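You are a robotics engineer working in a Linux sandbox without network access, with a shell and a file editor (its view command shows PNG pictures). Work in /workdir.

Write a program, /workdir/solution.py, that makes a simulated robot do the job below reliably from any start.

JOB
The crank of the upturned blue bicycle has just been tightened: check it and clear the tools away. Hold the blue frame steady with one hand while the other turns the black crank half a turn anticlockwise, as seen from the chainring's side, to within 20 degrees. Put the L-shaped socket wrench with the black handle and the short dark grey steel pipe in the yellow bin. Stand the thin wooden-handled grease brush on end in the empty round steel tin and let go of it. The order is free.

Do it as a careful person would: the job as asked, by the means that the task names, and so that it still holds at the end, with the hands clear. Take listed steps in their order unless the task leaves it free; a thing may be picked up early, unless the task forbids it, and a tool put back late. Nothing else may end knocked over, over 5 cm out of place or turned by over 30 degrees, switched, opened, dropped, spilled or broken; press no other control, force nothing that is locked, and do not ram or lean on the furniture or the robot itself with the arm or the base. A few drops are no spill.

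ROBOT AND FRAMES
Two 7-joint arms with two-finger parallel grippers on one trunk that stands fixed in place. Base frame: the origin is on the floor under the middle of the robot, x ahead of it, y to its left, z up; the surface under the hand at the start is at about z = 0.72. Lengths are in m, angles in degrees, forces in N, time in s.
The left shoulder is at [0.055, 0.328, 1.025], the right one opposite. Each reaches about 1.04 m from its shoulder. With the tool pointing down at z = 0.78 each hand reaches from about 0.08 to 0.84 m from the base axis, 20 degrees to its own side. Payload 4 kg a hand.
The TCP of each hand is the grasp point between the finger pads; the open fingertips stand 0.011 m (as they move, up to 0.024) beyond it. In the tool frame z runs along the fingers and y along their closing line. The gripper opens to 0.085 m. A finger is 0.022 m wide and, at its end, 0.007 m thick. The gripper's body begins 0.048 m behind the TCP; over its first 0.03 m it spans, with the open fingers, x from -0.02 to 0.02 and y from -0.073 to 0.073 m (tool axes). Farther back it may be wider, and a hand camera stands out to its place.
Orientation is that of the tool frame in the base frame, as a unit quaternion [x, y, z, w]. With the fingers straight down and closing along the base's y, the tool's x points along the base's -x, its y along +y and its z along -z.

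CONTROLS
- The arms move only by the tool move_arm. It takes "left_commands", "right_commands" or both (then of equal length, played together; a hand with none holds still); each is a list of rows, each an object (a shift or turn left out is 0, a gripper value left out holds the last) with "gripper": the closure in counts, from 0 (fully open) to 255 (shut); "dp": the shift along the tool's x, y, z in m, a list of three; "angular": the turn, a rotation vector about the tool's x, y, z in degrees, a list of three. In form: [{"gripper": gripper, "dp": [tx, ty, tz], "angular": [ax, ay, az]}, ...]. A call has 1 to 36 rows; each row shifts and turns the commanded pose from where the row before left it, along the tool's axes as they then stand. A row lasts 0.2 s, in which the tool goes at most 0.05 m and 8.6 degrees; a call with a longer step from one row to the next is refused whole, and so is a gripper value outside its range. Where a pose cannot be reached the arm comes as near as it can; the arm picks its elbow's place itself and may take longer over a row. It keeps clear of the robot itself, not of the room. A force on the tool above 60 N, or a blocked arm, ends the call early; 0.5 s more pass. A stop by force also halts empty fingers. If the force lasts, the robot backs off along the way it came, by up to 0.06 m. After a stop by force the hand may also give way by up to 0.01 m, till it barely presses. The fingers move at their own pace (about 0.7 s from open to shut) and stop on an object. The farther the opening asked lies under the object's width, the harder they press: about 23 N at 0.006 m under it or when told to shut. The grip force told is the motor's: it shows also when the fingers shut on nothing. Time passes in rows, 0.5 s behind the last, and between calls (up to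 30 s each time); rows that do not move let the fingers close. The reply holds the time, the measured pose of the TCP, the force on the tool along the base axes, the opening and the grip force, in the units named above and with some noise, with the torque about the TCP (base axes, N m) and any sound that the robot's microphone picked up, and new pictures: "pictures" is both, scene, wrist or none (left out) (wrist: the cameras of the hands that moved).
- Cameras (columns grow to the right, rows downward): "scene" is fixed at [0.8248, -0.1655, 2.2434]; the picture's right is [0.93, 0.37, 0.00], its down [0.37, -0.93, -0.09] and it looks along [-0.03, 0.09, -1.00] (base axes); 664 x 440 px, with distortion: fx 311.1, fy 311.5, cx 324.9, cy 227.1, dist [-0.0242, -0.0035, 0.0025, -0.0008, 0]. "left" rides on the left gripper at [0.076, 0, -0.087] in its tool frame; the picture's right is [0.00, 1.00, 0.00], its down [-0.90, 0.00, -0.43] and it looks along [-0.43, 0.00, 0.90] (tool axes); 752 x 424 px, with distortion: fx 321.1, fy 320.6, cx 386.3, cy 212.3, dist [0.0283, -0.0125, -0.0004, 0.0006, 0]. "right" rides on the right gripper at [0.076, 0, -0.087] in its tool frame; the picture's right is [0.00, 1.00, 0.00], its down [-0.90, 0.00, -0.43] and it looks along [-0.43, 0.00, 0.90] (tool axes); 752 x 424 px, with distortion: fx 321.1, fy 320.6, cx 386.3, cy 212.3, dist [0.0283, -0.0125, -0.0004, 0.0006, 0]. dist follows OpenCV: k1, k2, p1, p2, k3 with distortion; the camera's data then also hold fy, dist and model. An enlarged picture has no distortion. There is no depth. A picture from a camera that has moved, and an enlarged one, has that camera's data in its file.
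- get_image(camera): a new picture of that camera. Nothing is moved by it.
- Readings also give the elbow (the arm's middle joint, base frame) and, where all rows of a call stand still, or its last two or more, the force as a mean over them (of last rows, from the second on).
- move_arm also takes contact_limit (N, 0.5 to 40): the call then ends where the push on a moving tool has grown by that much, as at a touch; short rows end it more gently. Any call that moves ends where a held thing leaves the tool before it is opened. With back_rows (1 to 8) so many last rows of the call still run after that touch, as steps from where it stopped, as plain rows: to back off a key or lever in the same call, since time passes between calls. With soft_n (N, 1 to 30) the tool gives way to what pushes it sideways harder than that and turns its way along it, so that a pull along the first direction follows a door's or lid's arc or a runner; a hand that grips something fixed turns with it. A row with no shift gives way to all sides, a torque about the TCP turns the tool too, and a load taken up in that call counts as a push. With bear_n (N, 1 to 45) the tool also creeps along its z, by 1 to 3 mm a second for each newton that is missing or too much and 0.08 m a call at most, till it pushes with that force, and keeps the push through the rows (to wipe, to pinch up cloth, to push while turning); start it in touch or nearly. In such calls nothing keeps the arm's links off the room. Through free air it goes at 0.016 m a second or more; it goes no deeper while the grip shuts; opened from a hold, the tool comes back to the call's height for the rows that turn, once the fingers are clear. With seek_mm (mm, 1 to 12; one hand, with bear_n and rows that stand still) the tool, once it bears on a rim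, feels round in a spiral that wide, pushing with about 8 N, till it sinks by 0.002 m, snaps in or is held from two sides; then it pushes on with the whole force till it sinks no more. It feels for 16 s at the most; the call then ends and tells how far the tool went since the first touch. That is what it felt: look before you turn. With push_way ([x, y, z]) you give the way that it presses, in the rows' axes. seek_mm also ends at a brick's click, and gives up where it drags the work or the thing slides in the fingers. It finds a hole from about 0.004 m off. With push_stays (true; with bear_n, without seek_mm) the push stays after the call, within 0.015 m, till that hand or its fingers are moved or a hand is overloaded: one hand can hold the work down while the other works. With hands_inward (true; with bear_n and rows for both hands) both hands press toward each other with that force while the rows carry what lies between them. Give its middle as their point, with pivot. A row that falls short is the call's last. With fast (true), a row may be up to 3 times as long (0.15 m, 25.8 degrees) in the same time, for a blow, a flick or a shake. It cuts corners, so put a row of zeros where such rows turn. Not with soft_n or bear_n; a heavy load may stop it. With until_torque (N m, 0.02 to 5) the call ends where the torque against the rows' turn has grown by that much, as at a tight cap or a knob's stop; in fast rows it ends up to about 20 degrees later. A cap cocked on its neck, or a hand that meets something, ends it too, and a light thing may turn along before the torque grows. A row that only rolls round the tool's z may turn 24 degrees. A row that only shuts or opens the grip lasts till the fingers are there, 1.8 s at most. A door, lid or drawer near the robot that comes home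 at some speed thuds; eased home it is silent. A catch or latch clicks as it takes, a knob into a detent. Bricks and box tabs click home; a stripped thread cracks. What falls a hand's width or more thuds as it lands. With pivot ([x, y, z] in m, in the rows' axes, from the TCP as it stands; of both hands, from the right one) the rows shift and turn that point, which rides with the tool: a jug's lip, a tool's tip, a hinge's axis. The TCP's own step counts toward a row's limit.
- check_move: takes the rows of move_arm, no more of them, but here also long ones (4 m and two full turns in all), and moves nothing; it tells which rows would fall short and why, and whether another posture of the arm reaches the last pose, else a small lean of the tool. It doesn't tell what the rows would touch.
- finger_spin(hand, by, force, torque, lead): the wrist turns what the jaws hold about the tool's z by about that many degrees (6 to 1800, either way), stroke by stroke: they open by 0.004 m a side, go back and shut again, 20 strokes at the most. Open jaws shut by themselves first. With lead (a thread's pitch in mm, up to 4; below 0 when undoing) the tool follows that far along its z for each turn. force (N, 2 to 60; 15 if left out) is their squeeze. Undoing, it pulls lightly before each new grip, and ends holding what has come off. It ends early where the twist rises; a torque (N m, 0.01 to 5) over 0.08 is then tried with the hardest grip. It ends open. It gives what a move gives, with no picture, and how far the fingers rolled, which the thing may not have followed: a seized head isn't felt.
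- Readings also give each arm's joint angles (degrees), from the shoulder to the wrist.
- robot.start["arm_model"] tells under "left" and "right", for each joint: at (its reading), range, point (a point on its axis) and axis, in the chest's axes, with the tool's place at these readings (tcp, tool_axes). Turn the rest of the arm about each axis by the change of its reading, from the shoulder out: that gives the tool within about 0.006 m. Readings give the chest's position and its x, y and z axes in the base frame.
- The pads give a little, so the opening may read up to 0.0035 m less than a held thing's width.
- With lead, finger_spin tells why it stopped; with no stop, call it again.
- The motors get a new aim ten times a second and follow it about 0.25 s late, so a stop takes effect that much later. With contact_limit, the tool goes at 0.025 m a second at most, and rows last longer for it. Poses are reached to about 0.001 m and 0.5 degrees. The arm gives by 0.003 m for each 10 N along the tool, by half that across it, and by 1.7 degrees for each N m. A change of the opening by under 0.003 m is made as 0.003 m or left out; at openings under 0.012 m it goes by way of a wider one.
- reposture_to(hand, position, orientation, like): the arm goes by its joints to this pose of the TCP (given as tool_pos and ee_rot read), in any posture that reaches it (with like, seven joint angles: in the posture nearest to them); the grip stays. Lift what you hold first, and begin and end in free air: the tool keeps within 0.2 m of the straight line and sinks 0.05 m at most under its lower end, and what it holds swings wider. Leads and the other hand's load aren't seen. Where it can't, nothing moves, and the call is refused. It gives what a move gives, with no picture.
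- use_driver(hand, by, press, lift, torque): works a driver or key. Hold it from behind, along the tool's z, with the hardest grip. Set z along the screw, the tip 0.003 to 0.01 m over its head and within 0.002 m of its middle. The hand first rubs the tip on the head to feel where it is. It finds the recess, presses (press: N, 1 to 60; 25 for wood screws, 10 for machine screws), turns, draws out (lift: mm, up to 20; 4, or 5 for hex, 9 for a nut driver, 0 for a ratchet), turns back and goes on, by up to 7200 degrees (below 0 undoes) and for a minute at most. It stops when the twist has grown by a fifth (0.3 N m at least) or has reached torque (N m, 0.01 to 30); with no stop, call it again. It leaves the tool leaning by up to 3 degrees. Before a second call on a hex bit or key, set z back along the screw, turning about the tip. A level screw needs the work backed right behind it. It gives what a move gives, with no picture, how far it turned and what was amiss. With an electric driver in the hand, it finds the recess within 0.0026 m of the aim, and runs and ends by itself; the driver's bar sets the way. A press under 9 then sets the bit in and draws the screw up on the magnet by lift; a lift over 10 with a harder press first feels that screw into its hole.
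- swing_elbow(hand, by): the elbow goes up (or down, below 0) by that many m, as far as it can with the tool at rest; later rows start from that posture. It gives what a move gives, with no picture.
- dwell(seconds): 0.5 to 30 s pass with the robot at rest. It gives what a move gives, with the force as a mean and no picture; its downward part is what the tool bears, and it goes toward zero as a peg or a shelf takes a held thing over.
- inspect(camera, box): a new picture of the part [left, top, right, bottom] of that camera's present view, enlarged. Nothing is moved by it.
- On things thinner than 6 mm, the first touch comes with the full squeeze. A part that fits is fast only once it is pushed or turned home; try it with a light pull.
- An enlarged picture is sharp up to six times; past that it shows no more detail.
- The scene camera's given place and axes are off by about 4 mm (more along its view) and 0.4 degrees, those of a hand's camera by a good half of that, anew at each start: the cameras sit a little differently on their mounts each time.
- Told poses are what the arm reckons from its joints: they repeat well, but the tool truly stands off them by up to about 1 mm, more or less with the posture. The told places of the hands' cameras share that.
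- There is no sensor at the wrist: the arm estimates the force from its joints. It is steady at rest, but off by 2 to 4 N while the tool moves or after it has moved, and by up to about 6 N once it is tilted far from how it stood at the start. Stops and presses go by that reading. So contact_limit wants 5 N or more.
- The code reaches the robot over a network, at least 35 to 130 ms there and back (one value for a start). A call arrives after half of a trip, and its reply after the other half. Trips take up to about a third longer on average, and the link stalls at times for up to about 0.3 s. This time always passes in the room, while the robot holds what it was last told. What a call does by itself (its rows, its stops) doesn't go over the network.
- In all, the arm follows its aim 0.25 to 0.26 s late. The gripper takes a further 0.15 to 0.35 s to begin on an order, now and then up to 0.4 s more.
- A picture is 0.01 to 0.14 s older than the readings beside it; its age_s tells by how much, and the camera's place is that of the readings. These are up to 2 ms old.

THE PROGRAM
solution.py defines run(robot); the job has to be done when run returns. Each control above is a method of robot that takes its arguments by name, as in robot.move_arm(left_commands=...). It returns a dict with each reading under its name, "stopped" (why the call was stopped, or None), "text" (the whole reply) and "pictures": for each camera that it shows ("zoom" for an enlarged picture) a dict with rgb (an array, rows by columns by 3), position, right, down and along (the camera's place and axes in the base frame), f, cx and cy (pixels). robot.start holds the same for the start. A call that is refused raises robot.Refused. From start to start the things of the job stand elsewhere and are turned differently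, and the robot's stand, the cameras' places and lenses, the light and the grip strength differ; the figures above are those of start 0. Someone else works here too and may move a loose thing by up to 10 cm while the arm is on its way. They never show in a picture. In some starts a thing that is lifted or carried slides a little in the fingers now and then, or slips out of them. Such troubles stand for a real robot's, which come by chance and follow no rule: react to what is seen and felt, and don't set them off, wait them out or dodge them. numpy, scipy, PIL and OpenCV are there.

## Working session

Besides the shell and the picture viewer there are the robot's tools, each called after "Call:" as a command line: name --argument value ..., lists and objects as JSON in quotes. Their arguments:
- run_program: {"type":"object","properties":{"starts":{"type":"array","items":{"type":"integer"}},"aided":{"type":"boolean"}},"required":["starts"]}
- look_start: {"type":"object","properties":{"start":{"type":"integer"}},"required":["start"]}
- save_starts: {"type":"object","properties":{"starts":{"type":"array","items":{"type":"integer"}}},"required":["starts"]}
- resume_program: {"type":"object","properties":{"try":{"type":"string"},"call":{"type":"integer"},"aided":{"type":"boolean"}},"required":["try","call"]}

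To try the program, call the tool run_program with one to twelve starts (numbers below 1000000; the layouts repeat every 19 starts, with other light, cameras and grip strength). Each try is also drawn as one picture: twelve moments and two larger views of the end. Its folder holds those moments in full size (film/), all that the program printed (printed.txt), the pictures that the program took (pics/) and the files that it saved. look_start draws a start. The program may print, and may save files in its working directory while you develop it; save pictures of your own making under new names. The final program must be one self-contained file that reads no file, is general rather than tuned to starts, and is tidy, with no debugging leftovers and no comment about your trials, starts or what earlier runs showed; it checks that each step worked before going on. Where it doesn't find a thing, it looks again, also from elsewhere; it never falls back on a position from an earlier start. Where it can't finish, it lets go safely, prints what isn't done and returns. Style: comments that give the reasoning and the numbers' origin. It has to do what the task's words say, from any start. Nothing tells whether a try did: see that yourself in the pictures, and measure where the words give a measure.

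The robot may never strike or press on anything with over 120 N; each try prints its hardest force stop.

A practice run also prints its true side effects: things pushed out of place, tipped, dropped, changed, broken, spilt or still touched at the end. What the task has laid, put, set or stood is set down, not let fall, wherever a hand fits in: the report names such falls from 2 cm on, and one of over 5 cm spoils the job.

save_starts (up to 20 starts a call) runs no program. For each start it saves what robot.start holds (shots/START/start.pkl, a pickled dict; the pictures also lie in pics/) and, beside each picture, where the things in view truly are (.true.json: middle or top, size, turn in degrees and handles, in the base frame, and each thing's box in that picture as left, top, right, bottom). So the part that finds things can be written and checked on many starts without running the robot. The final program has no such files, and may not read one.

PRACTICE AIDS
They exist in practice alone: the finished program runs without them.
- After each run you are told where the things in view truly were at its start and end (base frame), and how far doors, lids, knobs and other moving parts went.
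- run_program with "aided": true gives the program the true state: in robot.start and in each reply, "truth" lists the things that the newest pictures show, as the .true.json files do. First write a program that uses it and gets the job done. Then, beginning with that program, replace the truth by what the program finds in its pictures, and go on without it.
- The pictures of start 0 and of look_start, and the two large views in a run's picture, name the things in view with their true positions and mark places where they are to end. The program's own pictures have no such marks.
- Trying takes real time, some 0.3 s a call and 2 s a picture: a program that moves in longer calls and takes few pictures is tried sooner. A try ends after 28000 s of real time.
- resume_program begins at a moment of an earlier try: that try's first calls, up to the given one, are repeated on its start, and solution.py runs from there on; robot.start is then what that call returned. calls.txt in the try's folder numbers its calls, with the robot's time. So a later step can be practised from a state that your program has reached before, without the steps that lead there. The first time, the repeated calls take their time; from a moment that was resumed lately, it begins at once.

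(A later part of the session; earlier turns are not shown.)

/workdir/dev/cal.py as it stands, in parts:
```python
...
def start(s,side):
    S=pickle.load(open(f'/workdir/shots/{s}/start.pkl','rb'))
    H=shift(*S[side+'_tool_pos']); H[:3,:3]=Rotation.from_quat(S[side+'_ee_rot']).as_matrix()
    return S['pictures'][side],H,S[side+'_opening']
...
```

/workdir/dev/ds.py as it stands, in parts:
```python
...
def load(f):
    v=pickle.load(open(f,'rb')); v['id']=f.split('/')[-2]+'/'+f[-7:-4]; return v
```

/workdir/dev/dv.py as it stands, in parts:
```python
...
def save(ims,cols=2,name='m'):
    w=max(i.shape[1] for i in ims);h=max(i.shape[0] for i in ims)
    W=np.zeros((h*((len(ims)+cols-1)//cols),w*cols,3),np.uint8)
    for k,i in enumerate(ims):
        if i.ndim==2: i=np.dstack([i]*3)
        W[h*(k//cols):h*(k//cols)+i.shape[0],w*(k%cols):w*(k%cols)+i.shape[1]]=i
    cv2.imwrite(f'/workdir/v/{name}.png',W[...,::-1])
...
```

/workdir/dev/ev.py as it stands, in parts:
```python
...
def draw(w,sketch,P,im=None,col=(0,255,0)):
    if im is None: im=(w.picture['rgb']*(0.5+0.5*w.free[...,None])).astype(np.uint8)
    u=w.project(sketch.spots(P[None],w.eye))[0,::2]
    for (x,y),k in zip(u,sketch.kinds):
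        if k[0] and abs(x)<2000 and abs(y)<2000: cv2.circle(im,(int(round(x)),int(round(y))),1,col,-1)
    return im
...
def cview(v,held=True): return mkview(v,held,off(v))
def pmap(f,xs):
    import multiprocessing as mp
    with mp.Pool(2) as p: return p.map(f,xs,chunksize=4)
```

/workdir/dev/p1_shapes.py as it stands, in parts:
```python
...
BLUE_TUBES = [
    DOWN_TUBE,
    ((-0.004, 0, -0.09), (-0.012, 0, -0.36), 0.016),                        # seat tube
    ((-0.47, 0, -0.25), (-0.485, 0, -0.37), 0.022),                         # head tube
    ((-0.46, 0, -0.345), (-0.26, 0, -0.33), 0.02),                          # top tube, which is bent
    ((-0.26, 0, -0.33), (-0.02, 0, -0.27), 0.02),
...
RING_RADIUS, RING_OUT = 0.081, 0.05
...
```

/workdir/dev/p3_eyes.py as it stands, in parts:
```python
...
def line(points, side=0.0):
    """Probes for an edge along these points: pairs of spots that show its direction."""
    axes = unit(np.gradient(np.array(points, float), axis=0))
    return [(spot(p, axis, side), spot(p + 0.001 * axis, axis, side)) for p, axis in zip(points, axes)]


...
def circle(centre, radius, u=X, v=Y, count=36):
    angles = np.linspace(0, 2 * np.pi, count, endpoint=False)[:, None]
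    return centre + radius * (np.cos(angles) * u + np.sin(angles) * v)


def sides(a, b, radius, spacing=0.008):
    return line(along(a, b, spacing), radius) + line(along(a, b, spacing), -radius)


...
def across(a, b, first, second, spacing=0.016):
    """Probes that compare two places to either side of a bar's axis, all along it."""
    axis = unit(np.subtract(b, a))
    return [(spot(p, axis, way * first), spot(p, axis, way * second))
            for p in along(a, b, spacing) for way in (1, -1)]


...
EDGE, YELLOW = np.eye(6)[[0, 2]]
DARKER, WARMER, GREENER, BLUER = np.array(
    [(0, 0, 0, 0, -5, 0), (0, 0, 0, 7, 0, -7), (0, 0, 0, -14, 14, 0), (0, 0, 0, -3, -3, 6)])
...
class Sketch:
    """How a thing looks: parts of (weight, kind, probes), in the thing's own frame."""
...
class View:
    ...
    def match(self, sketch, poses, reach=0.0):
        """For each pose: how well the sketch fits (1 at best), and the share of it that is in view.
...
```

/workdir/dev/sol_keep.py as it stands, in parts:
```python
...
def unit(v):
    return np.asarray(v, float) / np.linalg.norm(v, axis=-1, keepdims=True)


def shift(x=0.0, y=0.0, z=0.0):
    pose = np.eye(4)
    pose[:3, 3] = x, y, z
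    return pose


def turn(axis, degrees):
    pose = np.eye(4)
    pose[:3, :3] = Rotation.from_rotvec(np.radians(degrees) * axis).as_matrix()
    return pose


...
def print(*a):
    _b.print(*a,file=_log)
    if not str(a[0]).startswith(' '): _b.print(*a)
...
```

```bash
cd /workdir/dev; for f in ds.py ev.py e5.py e8.py e8r.py e9.py e10.py cal.py shim.py truth_eyes.py fake.py dv.py; do echo "=== $f"; cat $f; done
```

```text
=== ds.py
import glob,pickle,numpy as np,re
def files(pat='*'):
    fs=sorted(glob.glob('/workdir/runs/00[78]_start*/v*.pkl')+glob.glob('/workdir/runs/0[1-9][0-9]_start*/v*.pkl'))
    return [f for f in fs if re.search(pat,f)] if pat!='*' else fs
def load(f):
    v=pickle.load(open(f,'rb')); v['id']=f.split('/')[-2]+'/'+f[-7:-4]; return v
=== ev.py
import sys,time,pickle
exec(''.join(open('/workdir/dev/'+f).read() for f in ('p0_head.py','p1_shapes.py','p3_eyes.py')))
import ds
from dv import save
cv2.setNumThreads(1)
NAMES={WRENCH:'socket wrench',PIPE:'steel pipe',BRUSH:'grease brush',BIN:'spares bin',TIN:'open tin'}
BY={v:k for k,v in NAMES.items()}
def true_pose(thing,v):
    t=v['truth'].get(NAMES[thing])
    if not t: return None
    def P(z): return shift(*t['centre'][:2],z)@turn(Z,t['yaw'])
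    if isinstance(thing,Tool) and t['foot_top_z'][1]>0.7205+2*thing.radius+0.002: return 'up'
    if thing is WRENCH: return P(FLOOR+WRENCH.radius)@turn(Z,180)@shift(0,-0.0345)
    if thing is PIPE: return P(FLOOR+PIPE.radius)
    if thing is BRUSH: return P(FLOOR+0.0065)
    if thing==BIN: return P(FLOOR)@turn(Z,-90)
    return shift(*t['centre'][:2],FLOOR)
def mkview(v,held=True,offset=np.zeros(3)):
    w=View(v['pic'],v['hand'][:3,:3]@offset); w.cover_hand(v['hand'],v['opening'])
    if v['held'] and held: w.cover_tool(BY[v['held']],v['hand']@v['hold'])
    return w
def err(thing,T,P):
    d=inverse(T)@P; a=wrapped(heading(d))
    if thing is PIPE: a=(a+90)%180-90
    return d[0,3]*1000,d[1,3]*1000,a
def draw(w,sketch,P,im=None,col=(0,255,0)):
    if im is None: im=(w.picture['rgb']*(0.5+0.5*w.free[...,None])).astype(np.uint8)
    u=w.project(sketch.spots(P[None],w.eye))[0,::2]
    for (x,y),k in zip(u,sketch.kinds):
        if k[0] and abs(x)<2000 and abs(y)<2000: cv2.circle(im,(int(round(x)),int(round(y))),1,col,-1)
    return im
OFFS=pickle.load(open('/workdir/dev/offs.pkl','rb'))
def off(v): return OFFS[int(v['id'].split('start')[1].split('/')[0]),v['side']]
def cview(v,held=True): return mkview(v,held,off(v))
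def pmap(f,xs):
    import multiprocessing as mp
    with mp.Pool(2) as p: return p.map(f,xs,chunksize=4)
=== e5.py
from ev import *
import collections
def one(f):
    v=ds.load(f); out=[]
    if not (v['tag'].startswith('look_down') or v['tag'].startswith('watch')): return out
    w=cview(v); w0=mkview(v)
    for th in NAMES:
        T=true_pose(th,v)
        if not isinstance(T,np.ndarray): continue
        sk=SKETCHES[th]
        if w.match(sk,T[None])[1][0]<(0.3 if th==BIN and v['tag']=='watch<carry' else 0.85): continue
        st=(0.004,0.004,0,0,0,0 if th==TIN else 3)
        if unit(w.eye-T[:3,3])[2]<0.65: continue
        P,sc,sh=fit([w],sk,[T],st); P0,_,_=fit([w0],sk,[T],st)
        out.append((str(th),v['tag'].split('<')[0]+('C' if 'carry' in v['tag'] else ''),v['id'],sc,sh,*err(th,T,P),*err(th,T,P0),np.linalg.norm(w.eye-T[:3,3])))
    return out
R=sum(pmap(one,ds.files()),[]); pickle.dump(R,open('/tmp/e5.pkl','wb'))
G=collections.defaultdict(list)
for r in R: G[r[:2]].append(r)
for k,rs in sorted(G.items()):
    a=np.array([r[3:] for r in rs]); o=np.argsort(a[:,0])
    print(k,len(rs),'score',np.percentile(a[:,0],[0,5,50]).round(2),'mean',a[:,2:5].mean(0).round(1),'sd',a[:,2:5].std(0).round(1),'uncal',a[:,5:8].std(0).round(1),'max',np.abs(a[:,2:5]).max(0).round(1),[rs[i][2] for i in o[:2]])
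=== e8.py
from ev import *
import collections
def one(f):
    v=ds.load(f); out=[]
    if not (v['tag'].startswith('look_down') or v['tag'].startswith('watch<take') and v['hand'][2,3]>0.85): return out
    w=cview(v)
    for th in NAMES:
        T=true_pose(th,v); sk=SKETCHES[th]
        vis=w.match(sk,T[None])[1][0] if isinstance(T,np.ndarray) and unit(w.eye-T[:3,3])[2]>0.65 else 0
        P,sc,sh=best_on_floor(th,w)
        t=v['truth'].get(NAMES[th])
        if isinstance(T,np.ndarray):
            e=err(th,T,P); ok=np.hypot(e[0],e[1])<12 and (abs(e[2])<6 or th==TIN)
        else:
            e=(0,0,0); ok=None if t and np.linalg.norm(P[:2,3]-t['centre'][:2])<0.06 else False
        out.append((str(th),v['tag'].split('<')[0],v['id'],sc,sh,vis,ok,e,P))
    return out
if __name__=='__main__':
    R=sum(pmap(one,ds.files()),[]); pickle.dump(R,open('/tmp/e8.pkl','wb'))
=== e8r.py
import pickle,numpy as np
R=pickle.load(open('/tmp/e8.pkl','rb'))
for th in sorted({r[0] for r in R}):
    rs=[r for r in R if r[0]==th]; need=0.8 if 'bin' in th else 0.93
    T=sorted([r for r in rs if r[6] and r[4]>=need],key=lambda r:r[3]); F=sorted([r for r in rs if r[6] is not None and not r[6] and r[4]>=need],key=lambda r:-r[3])
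    M=[r for r in rs if r[5]>0.97 and not r[6]]
    print(th,'true',len(T),[(r[2][3:],round(float(r[3]),2)) for r in T[:4]])
    print('   false',[(r[2][3:],round(float(r[3]),2),round(float(r[4]),2),r[8][:2,3].round(2).tolist()) for r in F[:7]])
    print('   missed',[(r[2][3:],round(float(r[3]),2),np.round(r[7]).tolist()) for r in M[:8]],len(M))
=== e9.py
from ev import *
R=pickle.load(open('/tmp/e8.pkl','rb'))
ims=[]
for a in sys.argv[1:]:
    n,i=a.split(':'); r=[r for r in R if n in r[0] and r[2].endswith('start'+i)][-1]; th=[t for t in NAMES if str(t)==r[0]][0]
    v=ds.load('/workdir/runs/'+r[2].replace('/','/v')+'.pkl'); w=cview(v); T=true_pose(th,v); sk=SKETCHES[th]
    im=draw(w,sk,r[8],None,(255,0,0))
    def parts(P):
        w.match(sk,P[None]); return [round(float((w.marks[0]*w.seen[0])[sk.part==k].sum()/max(w.seen[0][sk.part==k].sum(),1e-3)),2) for k in range(sk.part.max()+1)]
    print(a,round(r[3],2),round(r[4],2),np.round(r[7]),parts(r[8]),end=' ')
    if isinstance(T,np.ndarray):
        P,sc,sh=fit([w],sk,[T],(0.004,0.004,0,0,0,3)); draw(w,sk,P,im); print('| true',round(sc,2),round(sh,2),parts(P),end='')
    print(); ims.append(cv2.resize(im[:330],None,fx=0.7,fy=0.7,interpolation=cv2.INTER_AREA))
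save(ims,3)
=== e10.py
from ev import *
R=pickle.load(open('/tmp/e5.pkl','rb'))
D=np.linspace(-0.008,0.008,17)
def Ln(a,b): return line(along(a,b,0.012))
def probes(d):
    x,y,t=0.1155,0.073,BIN_TOP
    return dict(rimside=Ln((-x,y+d,t),(x,y+d,t))+Ln((-x,-y-d,t),(x,-y-d,t)),rimback=Ln((-x-d,-y,t),(-x-d,y,t)),ledge=Ln((-0.104-d,-y,t),(-0.104-d,y,t)),
      lip=Ln((x+d,-y,BIN_LIP),(x+d,y,BIN_LIP)),fside=Ln((-x,y+d,0.003),(x,y+d,0.003))+Ln((-x,-y-d,0.003),(x,-y-d,0.003)),
      fback=Ln((-x-d,-y,0.003),(-x-d,y,0.003)),ffront=Ln((x+d,-y,0.003),(x+d,y,0.003)),
      post=Ln((x,0.061+d,BIN_LIP),(x,0.061+d,t))+Ln((x,-0.061-d,BIN_LIP),(x,-0.061-d,t)),
      tips=line(along((x+d,0.061,t),(x+d,0.075,t),0.004))+line(along((x+d,-0.061,t),(x+d,-0.075,t),0.004)))
SK=[{k:Sketch((1,EDGE,p)) for k,p in probes(d).items()} for d in D]
prof={k:np.zeros(len(D)) for k in SK[0]}; cnt={k:1e-6 for k in prof}
for r in [r for r in R if r[0]==BIN and r[1]=='look_down']:
    v=ds.load('/workdir/runs/'+r[2].replace('/','/v')+'.pkl'); w=cview(v); T=true_pose(BIN,v)
    P,_,_=fit([w],SKETCHES[BIN],[T],(0.002,0.002,0,0,0,1.5))
    for j,S in enumerate(SK):
        for k,sk in S.items():
            a,b=w.match(sk,P[None]); prof[k][j]+=a[0]; cnt[k]+=b[0]/len(D)
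for k,p in prof.items(): print(k,'%.1f'%(1000*D[p.argmax()]),' '.join('%d'%(100*x/cnt[k]) for x in p))
=== cal.py
from ev import *
def pads(inner,outer,back,tip):
    def L(a,b): return [pr for w in (1,-1) for pr in line(along(np.multiply(a,(1,w,1)),np.multiply(b,(1,w,1)),0.003))]
    x=0.011
    return Sketch((2,EDGE,L((x,inner,back),(x,inner,tip))),(2,EDGE,L((x,outer,back),(x,outer,tip))),
      (1.5,EDGE,L((x,inner,back),(x,outer,back))),(1,EDGE,L((x,inner,tip),(x,outer,tip))))
def start(s,side):
    S=pickle.load(open(f'/workdir/shots/{s}/start.pkl','rb'))
    H=shift(*S[side+'_tool_pos']); H[:3,:3]=Rotation.from_quat(S[side+'_ee_rot']).as_matrix()
    return S['pictures'][side],H,S[side+'_opening']
if __name__=='__main__':
  for g in ((0.0441,0.05,-0.0235,0.011),):
    sk=pads(*g); out=[];ims=[]
    for s in range(40):
        for side in ('left','right'):
            p,H,o=start(s,side); w=View(p)
            P,sc,sh=fit([w],sk,[H@shift(*d) for d in itertools.product((-0.003,0,0.003),repeat=3)],(0.001,0.001,0.001,0,0,0),4)
            out.append([*(inverse(H)@P)[:3,3]*1000,sc])
            if s<4: ims.append(cv2.resize(draw(w,sk,P,(255*(p['rgb']/255)**0.6).astype(np.uint8))[245:360,170:600],None,fx=1.8,fy=1.8))
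    out=np.array(out); print(g,out.mean(0).round(2),out.std(0).round(2),out[:,3].min()); print(out[:12].round(1))
  save(ims,2)
=== shim.py
import builtins as _b
_log=open('log.txt','w',buffering=1)
def print(*a):
    _b.print(*a,file=_log)
    if not str(a[0]).startswith(' '): _b.print(*a)
class Wrap:
    def __init__(s,r): s.r=r; s.start=r.start; s.Refused=r.Refused; s.n=0; s.last=r.start
    def __getattr__(s,name):
        def f(**kw):
            try: L=getattr(s.r,name)(**kw)
            except s.r.Refused as e:
                print('   #refused',name,e); raise
            s.n+=1
            if 'time_s' in L and 'left_tool_pos' in L:
                s.last=L
                h=kw.get('hand') or ('left' if 'left_commands' in kw else 'right')
                rows=kw.get(h+'_commands',[])
                print('   #%d t=%.0f %s %s n=%d%s'%(s.n,L['time_s'],name[:4],h[0],len(rows),' cl' if 'contact_limit' in kw else ''),L[h+'_tool_pos'],'q',' '.join('%d'%round(a) for a in L[h+'_joint angles']),'F',L[h+'_force'],'o',L[h+'_opening'],L[h+'_grip_force'],L['stopped'] or '',*[(k,L[k]) for k in L if 'sound' in k or 'short' in k or 'hear' in k])
            return L
        return f
def wrap(r): return Wrap(r)

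=== truth_eyes.py

import pickle,sys
NAMES={WRENCH:'socket wrench',PIPE:'steel pipe',BRUSH:'grease brush',BIN:'spares bin',TIN:'open tin'}
class View:
    n=0; mem={}
    def __init__(s,reply,arm):
        s.truth={t['name']:t for t in reply['truth']}; s.arm=arm; s.hand=arm.pose
        View.mem.update(s.truth)
        View.n+=1
        f=sys._getframe(2); tag=f.f_code.co_name+'<'+f.f_back.f_code.co_name
        if 'pictures' in reply:
            pickle.dump(dict(pic=reply['pictures'][arm.side],truth=s.truth,hand=arm.pose,opening=arm.opening,side=arm.side,tag=tag,held=str(arm.held) if arm.held else None,hold=arm.hold),open('v%03d.pkl'%View.n,'wb'))
        print('  view',View.n,tag,*['| %s %s y%d t%d'%(n.split()[-1],t['centre'],t['yaw'],t['tilt']) for n,t in s.truth.items() if n in NAMES.values()])
class FloorMap:
    def add(s,v): pass
    def clutter(s,pts): return 30*np.maximum(pts[...,0].max(1)-0.55,0)
def find(thing,view,near=None):
    t=view.truth.get(NAMES[thing])
    if not t: return None
    def P(z): return shift(*t['centre'][:2],z)@turn(Z,t['yaw'])
    if thing is WRENCH:
        # the sign of the tilt does not tell the side up
        return P(FLOOR+0.0105)@turn(Z,180)@shift(0,-0.0345)
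    if thing is PIPE: return P(FLOOR+0.0125)
    if thing is BRUSH: return P(FLOOR+0.007)
    if thing==BIN: return P(FLOOR)@turn(Z,-90)
    return shift(*t['centre'][:2],FLOOR)
def find_frame(views): return shift(*View.mem['crank']['pivot'])@turn(Z,-80)
def find_crank(views,bike): return bike,26+View.mem['crank']['now']
def find_hold(tool,view,hold):
    t=view.truth.get(tool.name)
    if not t: print('   HOLD unseen'); return None
    c=placed(inverse(view.hand@hold),[t['centre']])[0]-((0,0.0345,0) if tool is WRENCH else 0)
    ends=placed(view.hand@hold,tool.balls[:,:3])[:,2]
    print('   HOLD',tool,'off',(c*1000).round(1),'z',t['foot_top_z'],'expected',[round((ends-tool.balls[:,3]).min(),3),round((ends+tool.balls[:,3]).max(),3)])
    return hold@shift(c[0],0,c[2]) if abs(c[0])>0.002 else hold
=== fake.py
"""kinematic stand-in for the robot, to catch plain bugs and time the planner"""
import pickle,json,sys,time,numpy as np,runpy
from scipy.spatial.transform import Rotation
g=runpy.run_path('/workdir/solution.py')
globals().update({k:v for k,v in g.items() if not k.startswith('__')})
class Fake:
    class Refused(Exception): pass
    def __init__(s,n):
        s.start=pickle.load(open(f'/workdir/shots/{n}/start.pkl','rb')); s.S={k:v for k,v in s.start.items() if k!='pictures'}
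        s.T={}
        for c in('left','right','scene'):
            for x in json.load(open(f'/workdir/shots/{n}/pics/000_{c}.true.json'))['things']: s.T[x['name']]=x
        s.K={h:Chain(s.start,h) for h in('left','right')}; s.q={h:s.K[h].zero[None].copy() for h in s.K}; s.cmd={h:s.K[h].tool.copy() for h in s.K}; s.held={}
    def out(s,h):
        T=s.K[h].forward(s.q[h])[0][0]; s.S=dict(s.S); s.S[h+'_tool_pos']=T[:3,3].round(4).tolist(); s.S[h+'_ee_rot']=Rotation.from_matrix(T[:3,:3]).as_quat().tolist(); s.S[h+'_joint angles']=np.degrees(s.q[h][0]).tolist(); s.S['time_s']=time.process_time()
        if h in s.held:
            n,H=s.held[h]; P=T@H; s.T[n]['centre']=P[:3,3].round(3).tolist(); s.T[n]['yaw']=round(heading(P))
        return s.S
    def move_arm(s,**kw):
        h='left' if 'left_commands' in kw else 'right'
        for r in kw[h+'_commands']:
            assert np.linalg.norm(r.get('dp',0))<=0.05 and np.linalg.norm(r.get('angular',0))<=8.6
            s.cmd[h]=s.cmd[h]@shift(*r.get('dp',(0,0,0)))@turn(np.array(r.get('angular',(0,0,0)),float),1); s.q[h],ok=s.K[h].solve(s.cmd[h],s.q[h],5)
            if 'gripper' in r:
                o=(255-r['gripper'])*0.000335; s.held.pop(h,None)
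                if o==0:
                    p=s.cmd[h][:3,3]; o=0.05 if h=='left' else 0.018
                    if p[2]<0.9:
                        n=min((WRENCH,PIPE,BRUSH),key=lambda t:np.linalg.norm(p-s.T[t.name]['centre'])); o=2*n.radius
                        s.held[h]=n.name,inverse(s.cmd[h])@shift(*s.T[n.name]['centre'])@turn(Z,s.T[n.name]['yaw'])
                s.S[h+'_opening']=round(o,4)
        if not ok[0]: print('   !! short'); s.cmd[h]=s.K[h].forward(s.q[h])[0][0]
        return s.out(h)
    def reposture_to(s,hand,position,orientation,like):
        T=shift(*position); T[:3,:3]=Rotation.from_quat(orientation).as_matrix(); s.cmd[hand]=T; s.q[hand],_=s.K[hand].solve(T,np.radians([like])); return s.out(hand)
    def get_image(s,camera): return {"truth":[dict(t) for t in s.T.values()]}
for n in sys.argv[1:]:
    print('=== start',n); t=time.process_time()
    try: run(Fake(int(n)))
    except Exception as e:
        import traceback; traceback.print_exc(file=sys.stdout)
    print('=== cpu',round(time.process_time()-t,1))
=== dv.py
import pickle,numpy as np,cv2,sys
from scipy.spatial.transform import Rotation as Rot
def L(run,n): 
    import glob
    return pickle.load(open(glob.glob(f'/workdir/runs/{run:03d}_*/{n}.pkl')[0],'rb'))
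def proj(p,P):
    P=np.asarray(P,float); d=P-p['position']; z=d@p['along']; x=d@p['right']/z; y=d@p['down']/z
    if 'dist' in p:
        k1,k2,p1,p2,k3=p['dist']; r2=x*x+y*y; g=1+k1*r2+k2*r2*r2
        x,y=x*g+2*p1*x*y+p2*(r2+2*x*x),y*g+p1*(r2+2*y*y)+2*p2*x*y
    return np.stack([p['cx']+p['f']*x,p['cy']+p.get('fy',p['f'])*y],-1)
def ray(p,uv):
    uv=np.asarray(uv,float)
    if 'dist' in p:
        K=np.array([[p['f'],0,p['cx']],[0,p['fy'],p['cy']],[0,0,1]])
        x,y=cv2.undistortPoints(uv.reshape(1,1,2),K,np.array(p['dist'])).ravel()
    else: x=(uv[0]-p['cx'])/p['f']; y=(uv[1]-p['cy'])/p['f']
    d=p['along']+x*p['right']+y*p['down']; return d/np.linalg.norm(d)
def tri(obs):
    A=np.zeros((3,3));b=np.zeros(3)
    for p,uv in obs:
        d=ray(p,uv);M=np.eye(3)-np.outer(d,d);A+=M;b+=M@p['position']
    P=np.linalg.solve(A,b)
    return P,[np.round(proj(p,P)-uv,1) for p,uv in obs]
def ortho(p,O,U,V,ur,vr,res,grid=0.01):
    """picture of the plane O+u U+v V, u rightwards, v upwards, with a grid"""
    O,U,V=map(lambda a:np.array(a,float),(O,U,V))
    us=np.arange(ur[0],ur[1],res); vs=np.arange(vr[1],vr[0],-res)
    P=O+us[None,:,None]*U+vs[:,None,None]*V
    m=proj(p,P).astype(np.float32)
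    im=cv2.remap(p['rgb'],m[...,0],m[...,1],cv2.INTER_CUBIC)
    if grid:
        ov=im.copy()
        for k in range(int(np.ceil(ur[0]/grid)),int(ur[1]/grid)+1):
            c=int(round((k*grid-ur[0])/res)); cv2.line(ov,(c,0),(c,len(vs)),(0,255,0) if k%5==0 else (0,255,255),1)
            if k%5==0: cv2.putText(im,'%d'%round(k*grid*1000),(c+2,12),0,0.4,(255,0,255),1); cv2.putText(ov,'%d'%round(k*grid*1000),(c+2,12),0,0.4,(255,0,255),1)
        for k in range(int(np.ceil(vr[0]/grid)),int(vr[1]/grid)+1):
            c=int(round((vr[1]-k*grid)/res)); cv2.line(ov,(0,c),(len(us),c),(0,255,0) if k%5==0 else (0,255,255),1)
            if k%5==0: cv2.putText(im,'%d'%round(k*grid*1000),(2,c-2),0,0.4,(255,0,255),1); cv2.putText(ov,'%d'%round(k*grid*1000),(2,c-2),0,0.4,(255,0,255),1)
        im=cv2.addWeighted(im,0.75,ov,0.25,0)
    return im
def save(ims,cols=2,name='m'):
    w=max(i.shape[1] for i in ims);h=max(i.shape[0] for i in ims)
    W=np.zeros((h*((len(ims)+cols-1)//cols),w*cols,3),np.uint8)
    for k,i in enumerate(ims):
        if i.ndim==2: i=np.dstack([i]*3)
        W[h*(k//cols):h*(k//cols)+i.shape[0],w*(k%cols):w*(k%cols)+i.shape[1]]=i
    cv2.imwrite(f'/workdir/v/{name}.png',W[...,::-1])
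def tool(p,h):
    s=p['state']; return np.array(s[h+'_tool_pos']),Rot.from_quat(s[h+'_ee_rot']).as_matrix()
def V(run,start,n):
    return pickle.load(open(f'/workdir/runs/{run:03d}_start{start}/v{n:03d}.pkl','rb'))
```

```bash
cd /workdir/dev; ls ../runs; cat > /tmp/a.py <<'E'
import sys; sys.path.insert(0,'/workdir/dev')
from ev import *
ims=[]
for n in range(1,8):
    v=ds.load('/workdir/runs/015_start28/v%03d.pkl'%n); ims.append(cv2.resize(v['pic']['rgb'],None,fx=0.8,fy=0.8,interpolation=cv2.INTER_AREA))
S=pickle.load(open('/workdir/shots/28/start.pkl','rb')); ims.append(cv2.resize(S['pictures']['scene']['rgb'],None,fx=0.77,fy=0.77,interpolation=cv2.INTER_AREA))
save(ims,2)
E
python3 /tmp/a.py
```

```text
002_start0
003_start0
004_start0
005_start8
006_start8
007_start1
007_start6
007_start8
008_start0
008_start10
008_start2
008_start3
008_start4
008_start5
008_start7
008_start9
009_start3
010_start11
010_start12
010_start13
010_start14
010_start15
010_start16
010_start17
010_start18
015_start28
015_start34
015_start36
015_start41
015_start48
015_start51
015_start54
015_start75
015_start76
015_start81
015_start88
015_start95
```

View /workdir/v/m.png

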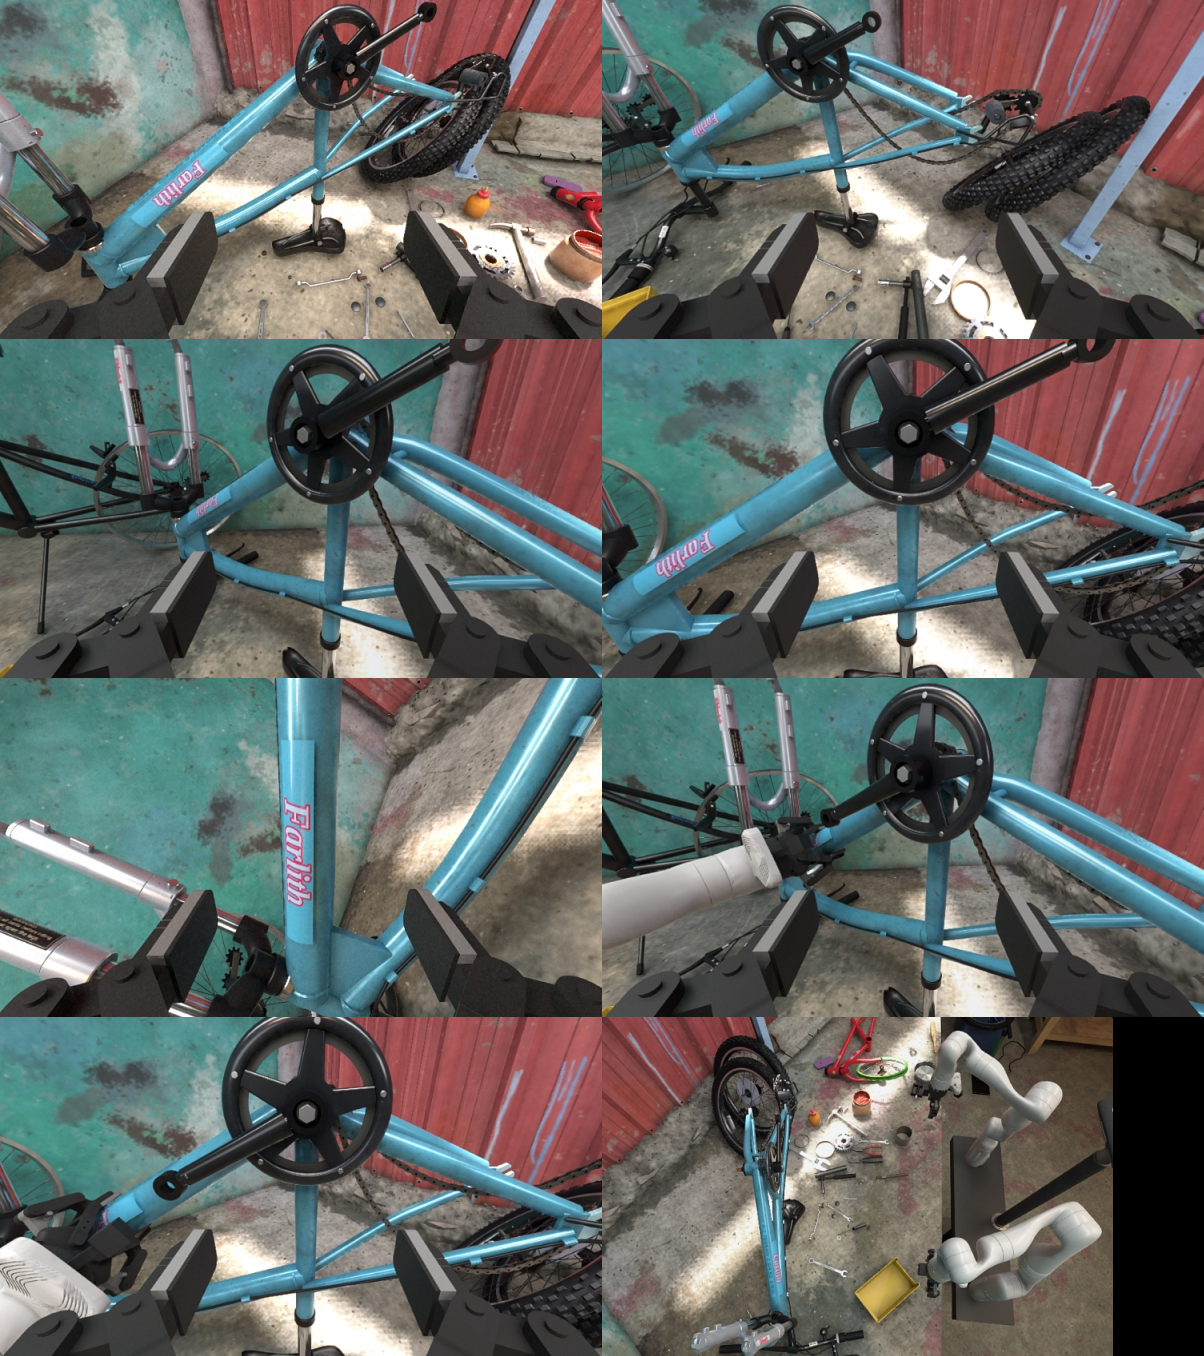

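```bash
cd /workdir/dev; cat >> ev.py <<'E'
def true_bike(v):
    for n in (3,4,1,2,6):
        u=ds.load('/workdir/runs/'+v['id'][:-3]+'v%03d.pkl'%n)
        if 'crank' in u['truth']: return shift(*u['truth']['crank']['pivot'])@turn(Z,-80)
def true_angle(v): return 26+v['truth']['crank']['now']
E
cat > /tmp/a.py <<'E'
import sys; sys.path.insert(0,'/workdir/dev')
from ev import *
ims=[]
sk=Sketch(*[(1,EDGE,sides(*b)) for b in BLUE_TUBES],(1,EDGE,line(circle(-RING_OUT*Y,RING_RADIUS,X,Z))))
for n in (1,2,3,4):
    v=ds.load('/workdir/runs/010_start12/v%03d.pkl'%n); w=cview(v); B=true_bike(v)
    ims.append(draw(w,sk,B,w.picture['rgb'].copy(),(255,255,0)))
print(v['truth']['crank'])
save(ims,2)
E
python3 /tmp/a.py
```

```text
{'name': 'crank', 'centre': [0.964, 0.011, 1.289], 'handles': [[0.951, -0.072, 1.327]], 'moves': 'turns', 'axis': [-0.98, -0.17, 0.0], 'pivot': [1.01, 0.03, 1.283], 'now': -0.5, 'shut_open': [0.0, 360.0]}
```

View /workdir/v/m.png

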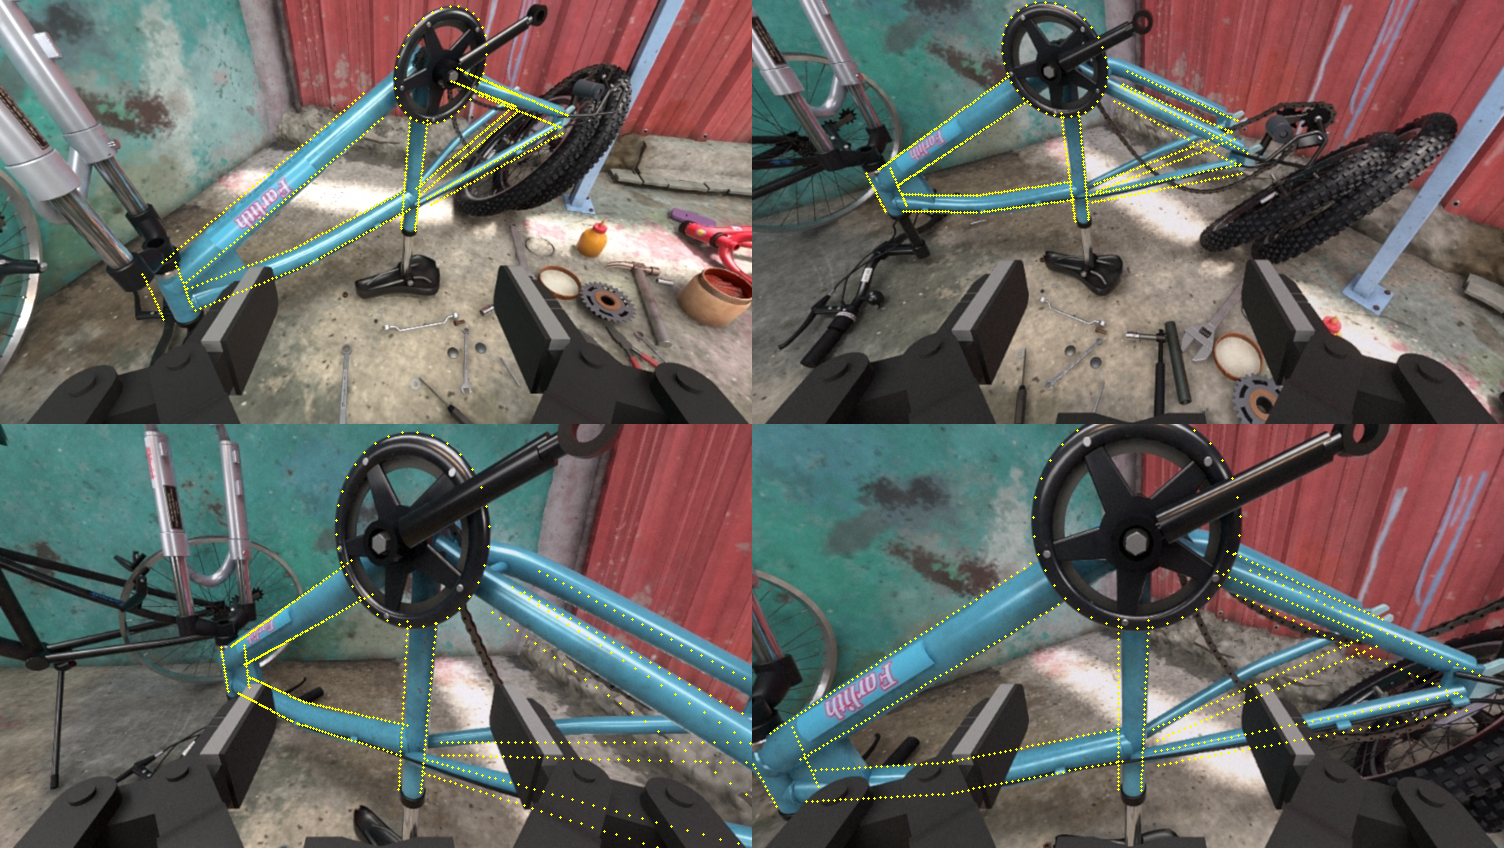

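```bash
cd /workdir/dev; cat > /tmp/a.py <<'E'
import sys; sys.path.insert(0,'/workdir/dev')
from ev import *
VS=[]
for r in ('010_start12','010_start13','008_start0','008_start4','015_start41'):
  for n in (1,2,3,4):
    v=ds.load('/workdir/runs/%s/v%03d.pkl'%(r,n)); VS.append((cview(v),true_bike(v)))
def sc(bar,reach):
    a,b,r=bar
    sk=Sketch((2,EDGE,sides(a,b,r,0.02)),(1,BLUER,across(a,b,r-0.004,r+0.004,0.03)))
    return np.mean([w.match(sk,B[None],reach)[0][0] for w,B in VS])
def one(bar):
    a,b,r=bar; p=np.array([*a,*b,r]); ax=unit(np.subtract(b,a)); u=unit(np.cross(ax,Y))
    dirs=[np.r_[u,0,0,0,0],np.r_[0,0,0,u,0],np.r_[Y,0,0,0,0],np.r_[0,0,0,Y,0],np.r_[0,0,0,0,0,0,0.5],np.r_[u,u,0],np.r_[Y,Y,0]]
    f=lambda p,re: sc((p[:3],p[3:6],p[6]),re)
    s0=f(p,0)
    for st in (0.01,0.005,0.002,0.001):
        re=st if st>0.001 else 0; best=f(p,re)
        for it in range(6):
            ch=False
            for d in dirs:
                for s in (1,-1):
                    x=f(p+s*st*d,re)
                    if x>best+1e-4: best=x;p=p+s*st*d;ch=True
            if not ch: break
    return bar,p.round(4).tolist(),round(s0,2),round(best,2)
T=list(BLUE_TUBES)
T[5]=((0.09, -0.04, -0.03), (0.31, -0.065, -0.12), 0.012);T[6]=((0.09, 0.04, -0.03), (0.31, 0.065, -0.12), 0.012)
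T[7]=((0.02, -0.02, -0.265), (0.31, -0.065, -0.14), 0.008);T[8]=((0.02, 0.02, -0.265), (0.31, 0.065, -0.14), 0.008)
T[2]=((-0.46, 0, -0.27), (-0.475, 0, -0.36), 0.02)
for r in pmap(one,T): print(r)
E
time python3 /tmp/a.py
```

```text
(((-0.09, 0, -0.053), (-0.46, 0, -0.274), 0.024), [-0.09, -0.004, -0.053, -0.4615, -0.013, -0.2714, 0.025], np.float64(0.36), np.float64(0.44))
(((-0.004, 0, -0.09), (-0.012, 0, -0.36), 0.016), [-0.004, 0.0, -0.09, -0.01, 0.001, -0.3601, 0.015], np.float64(0.41), np.float64(0.48))
(((-0.46, 0, -0.27), (-0.475, 0, -0.36), 0.02), [-0.4551, -0.021, -0.2708, -0.4908, 0.0, -0.3574, 0.019], np.float64(-0.01), np.float64(0.1))
(((-0.46, 0, -0.345), (-0.26, 0, -0.33), 0.02), [-0.4602, 0.0, -0.342, -0.26, 0.0, -0.33, 0.02], np.float64(0.18), np.float64(0.19))
(((-0.26, 0, -0.33), (-0.02, 0, -0.27), 0.02), [-0.2593, 0.002, -0.3329, -0.0207, -0.001, -0.2671, 0.019], np.float64(0.51), np.float64(0.54))
(((0.09, -0.04, -0.03), (0.31, -0.065, -0.12), 0.012), [0.0892, -0.047, -0.0319, 0.3092, -0.052, -0.1219, 0.012], np.float64(0.35), np.float64(0.46))
(((0.09, 0.04, -0.03), (0.31, 0.065, -0.12), 0.012), [0.0908, 0.051, -0.0281, 0.3077, 0.089, -0.1256, 0.012], np.float64(0.28), np.float64(0.43))
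(((0.02, -0.02, -0.265), (0.31, -0.065, -0.14), 0.008), [0.0192, -0.018, -0.2632, 0.306, -0.067, -0.1308, 0.008], np.float64(0.29), np.float64(0.4))
(((0.02, 0.02, -0.265), (0.31, 0.065, -0.14), 0.008), [0.0204, 0.037, -0.2659, 0.3017, 0.087, -0.1207, 0.0085], np.float64(-0.0), np.float64(0.31))
real	0m3.615s
user	0m5.238s
sys	0m0.722s
```

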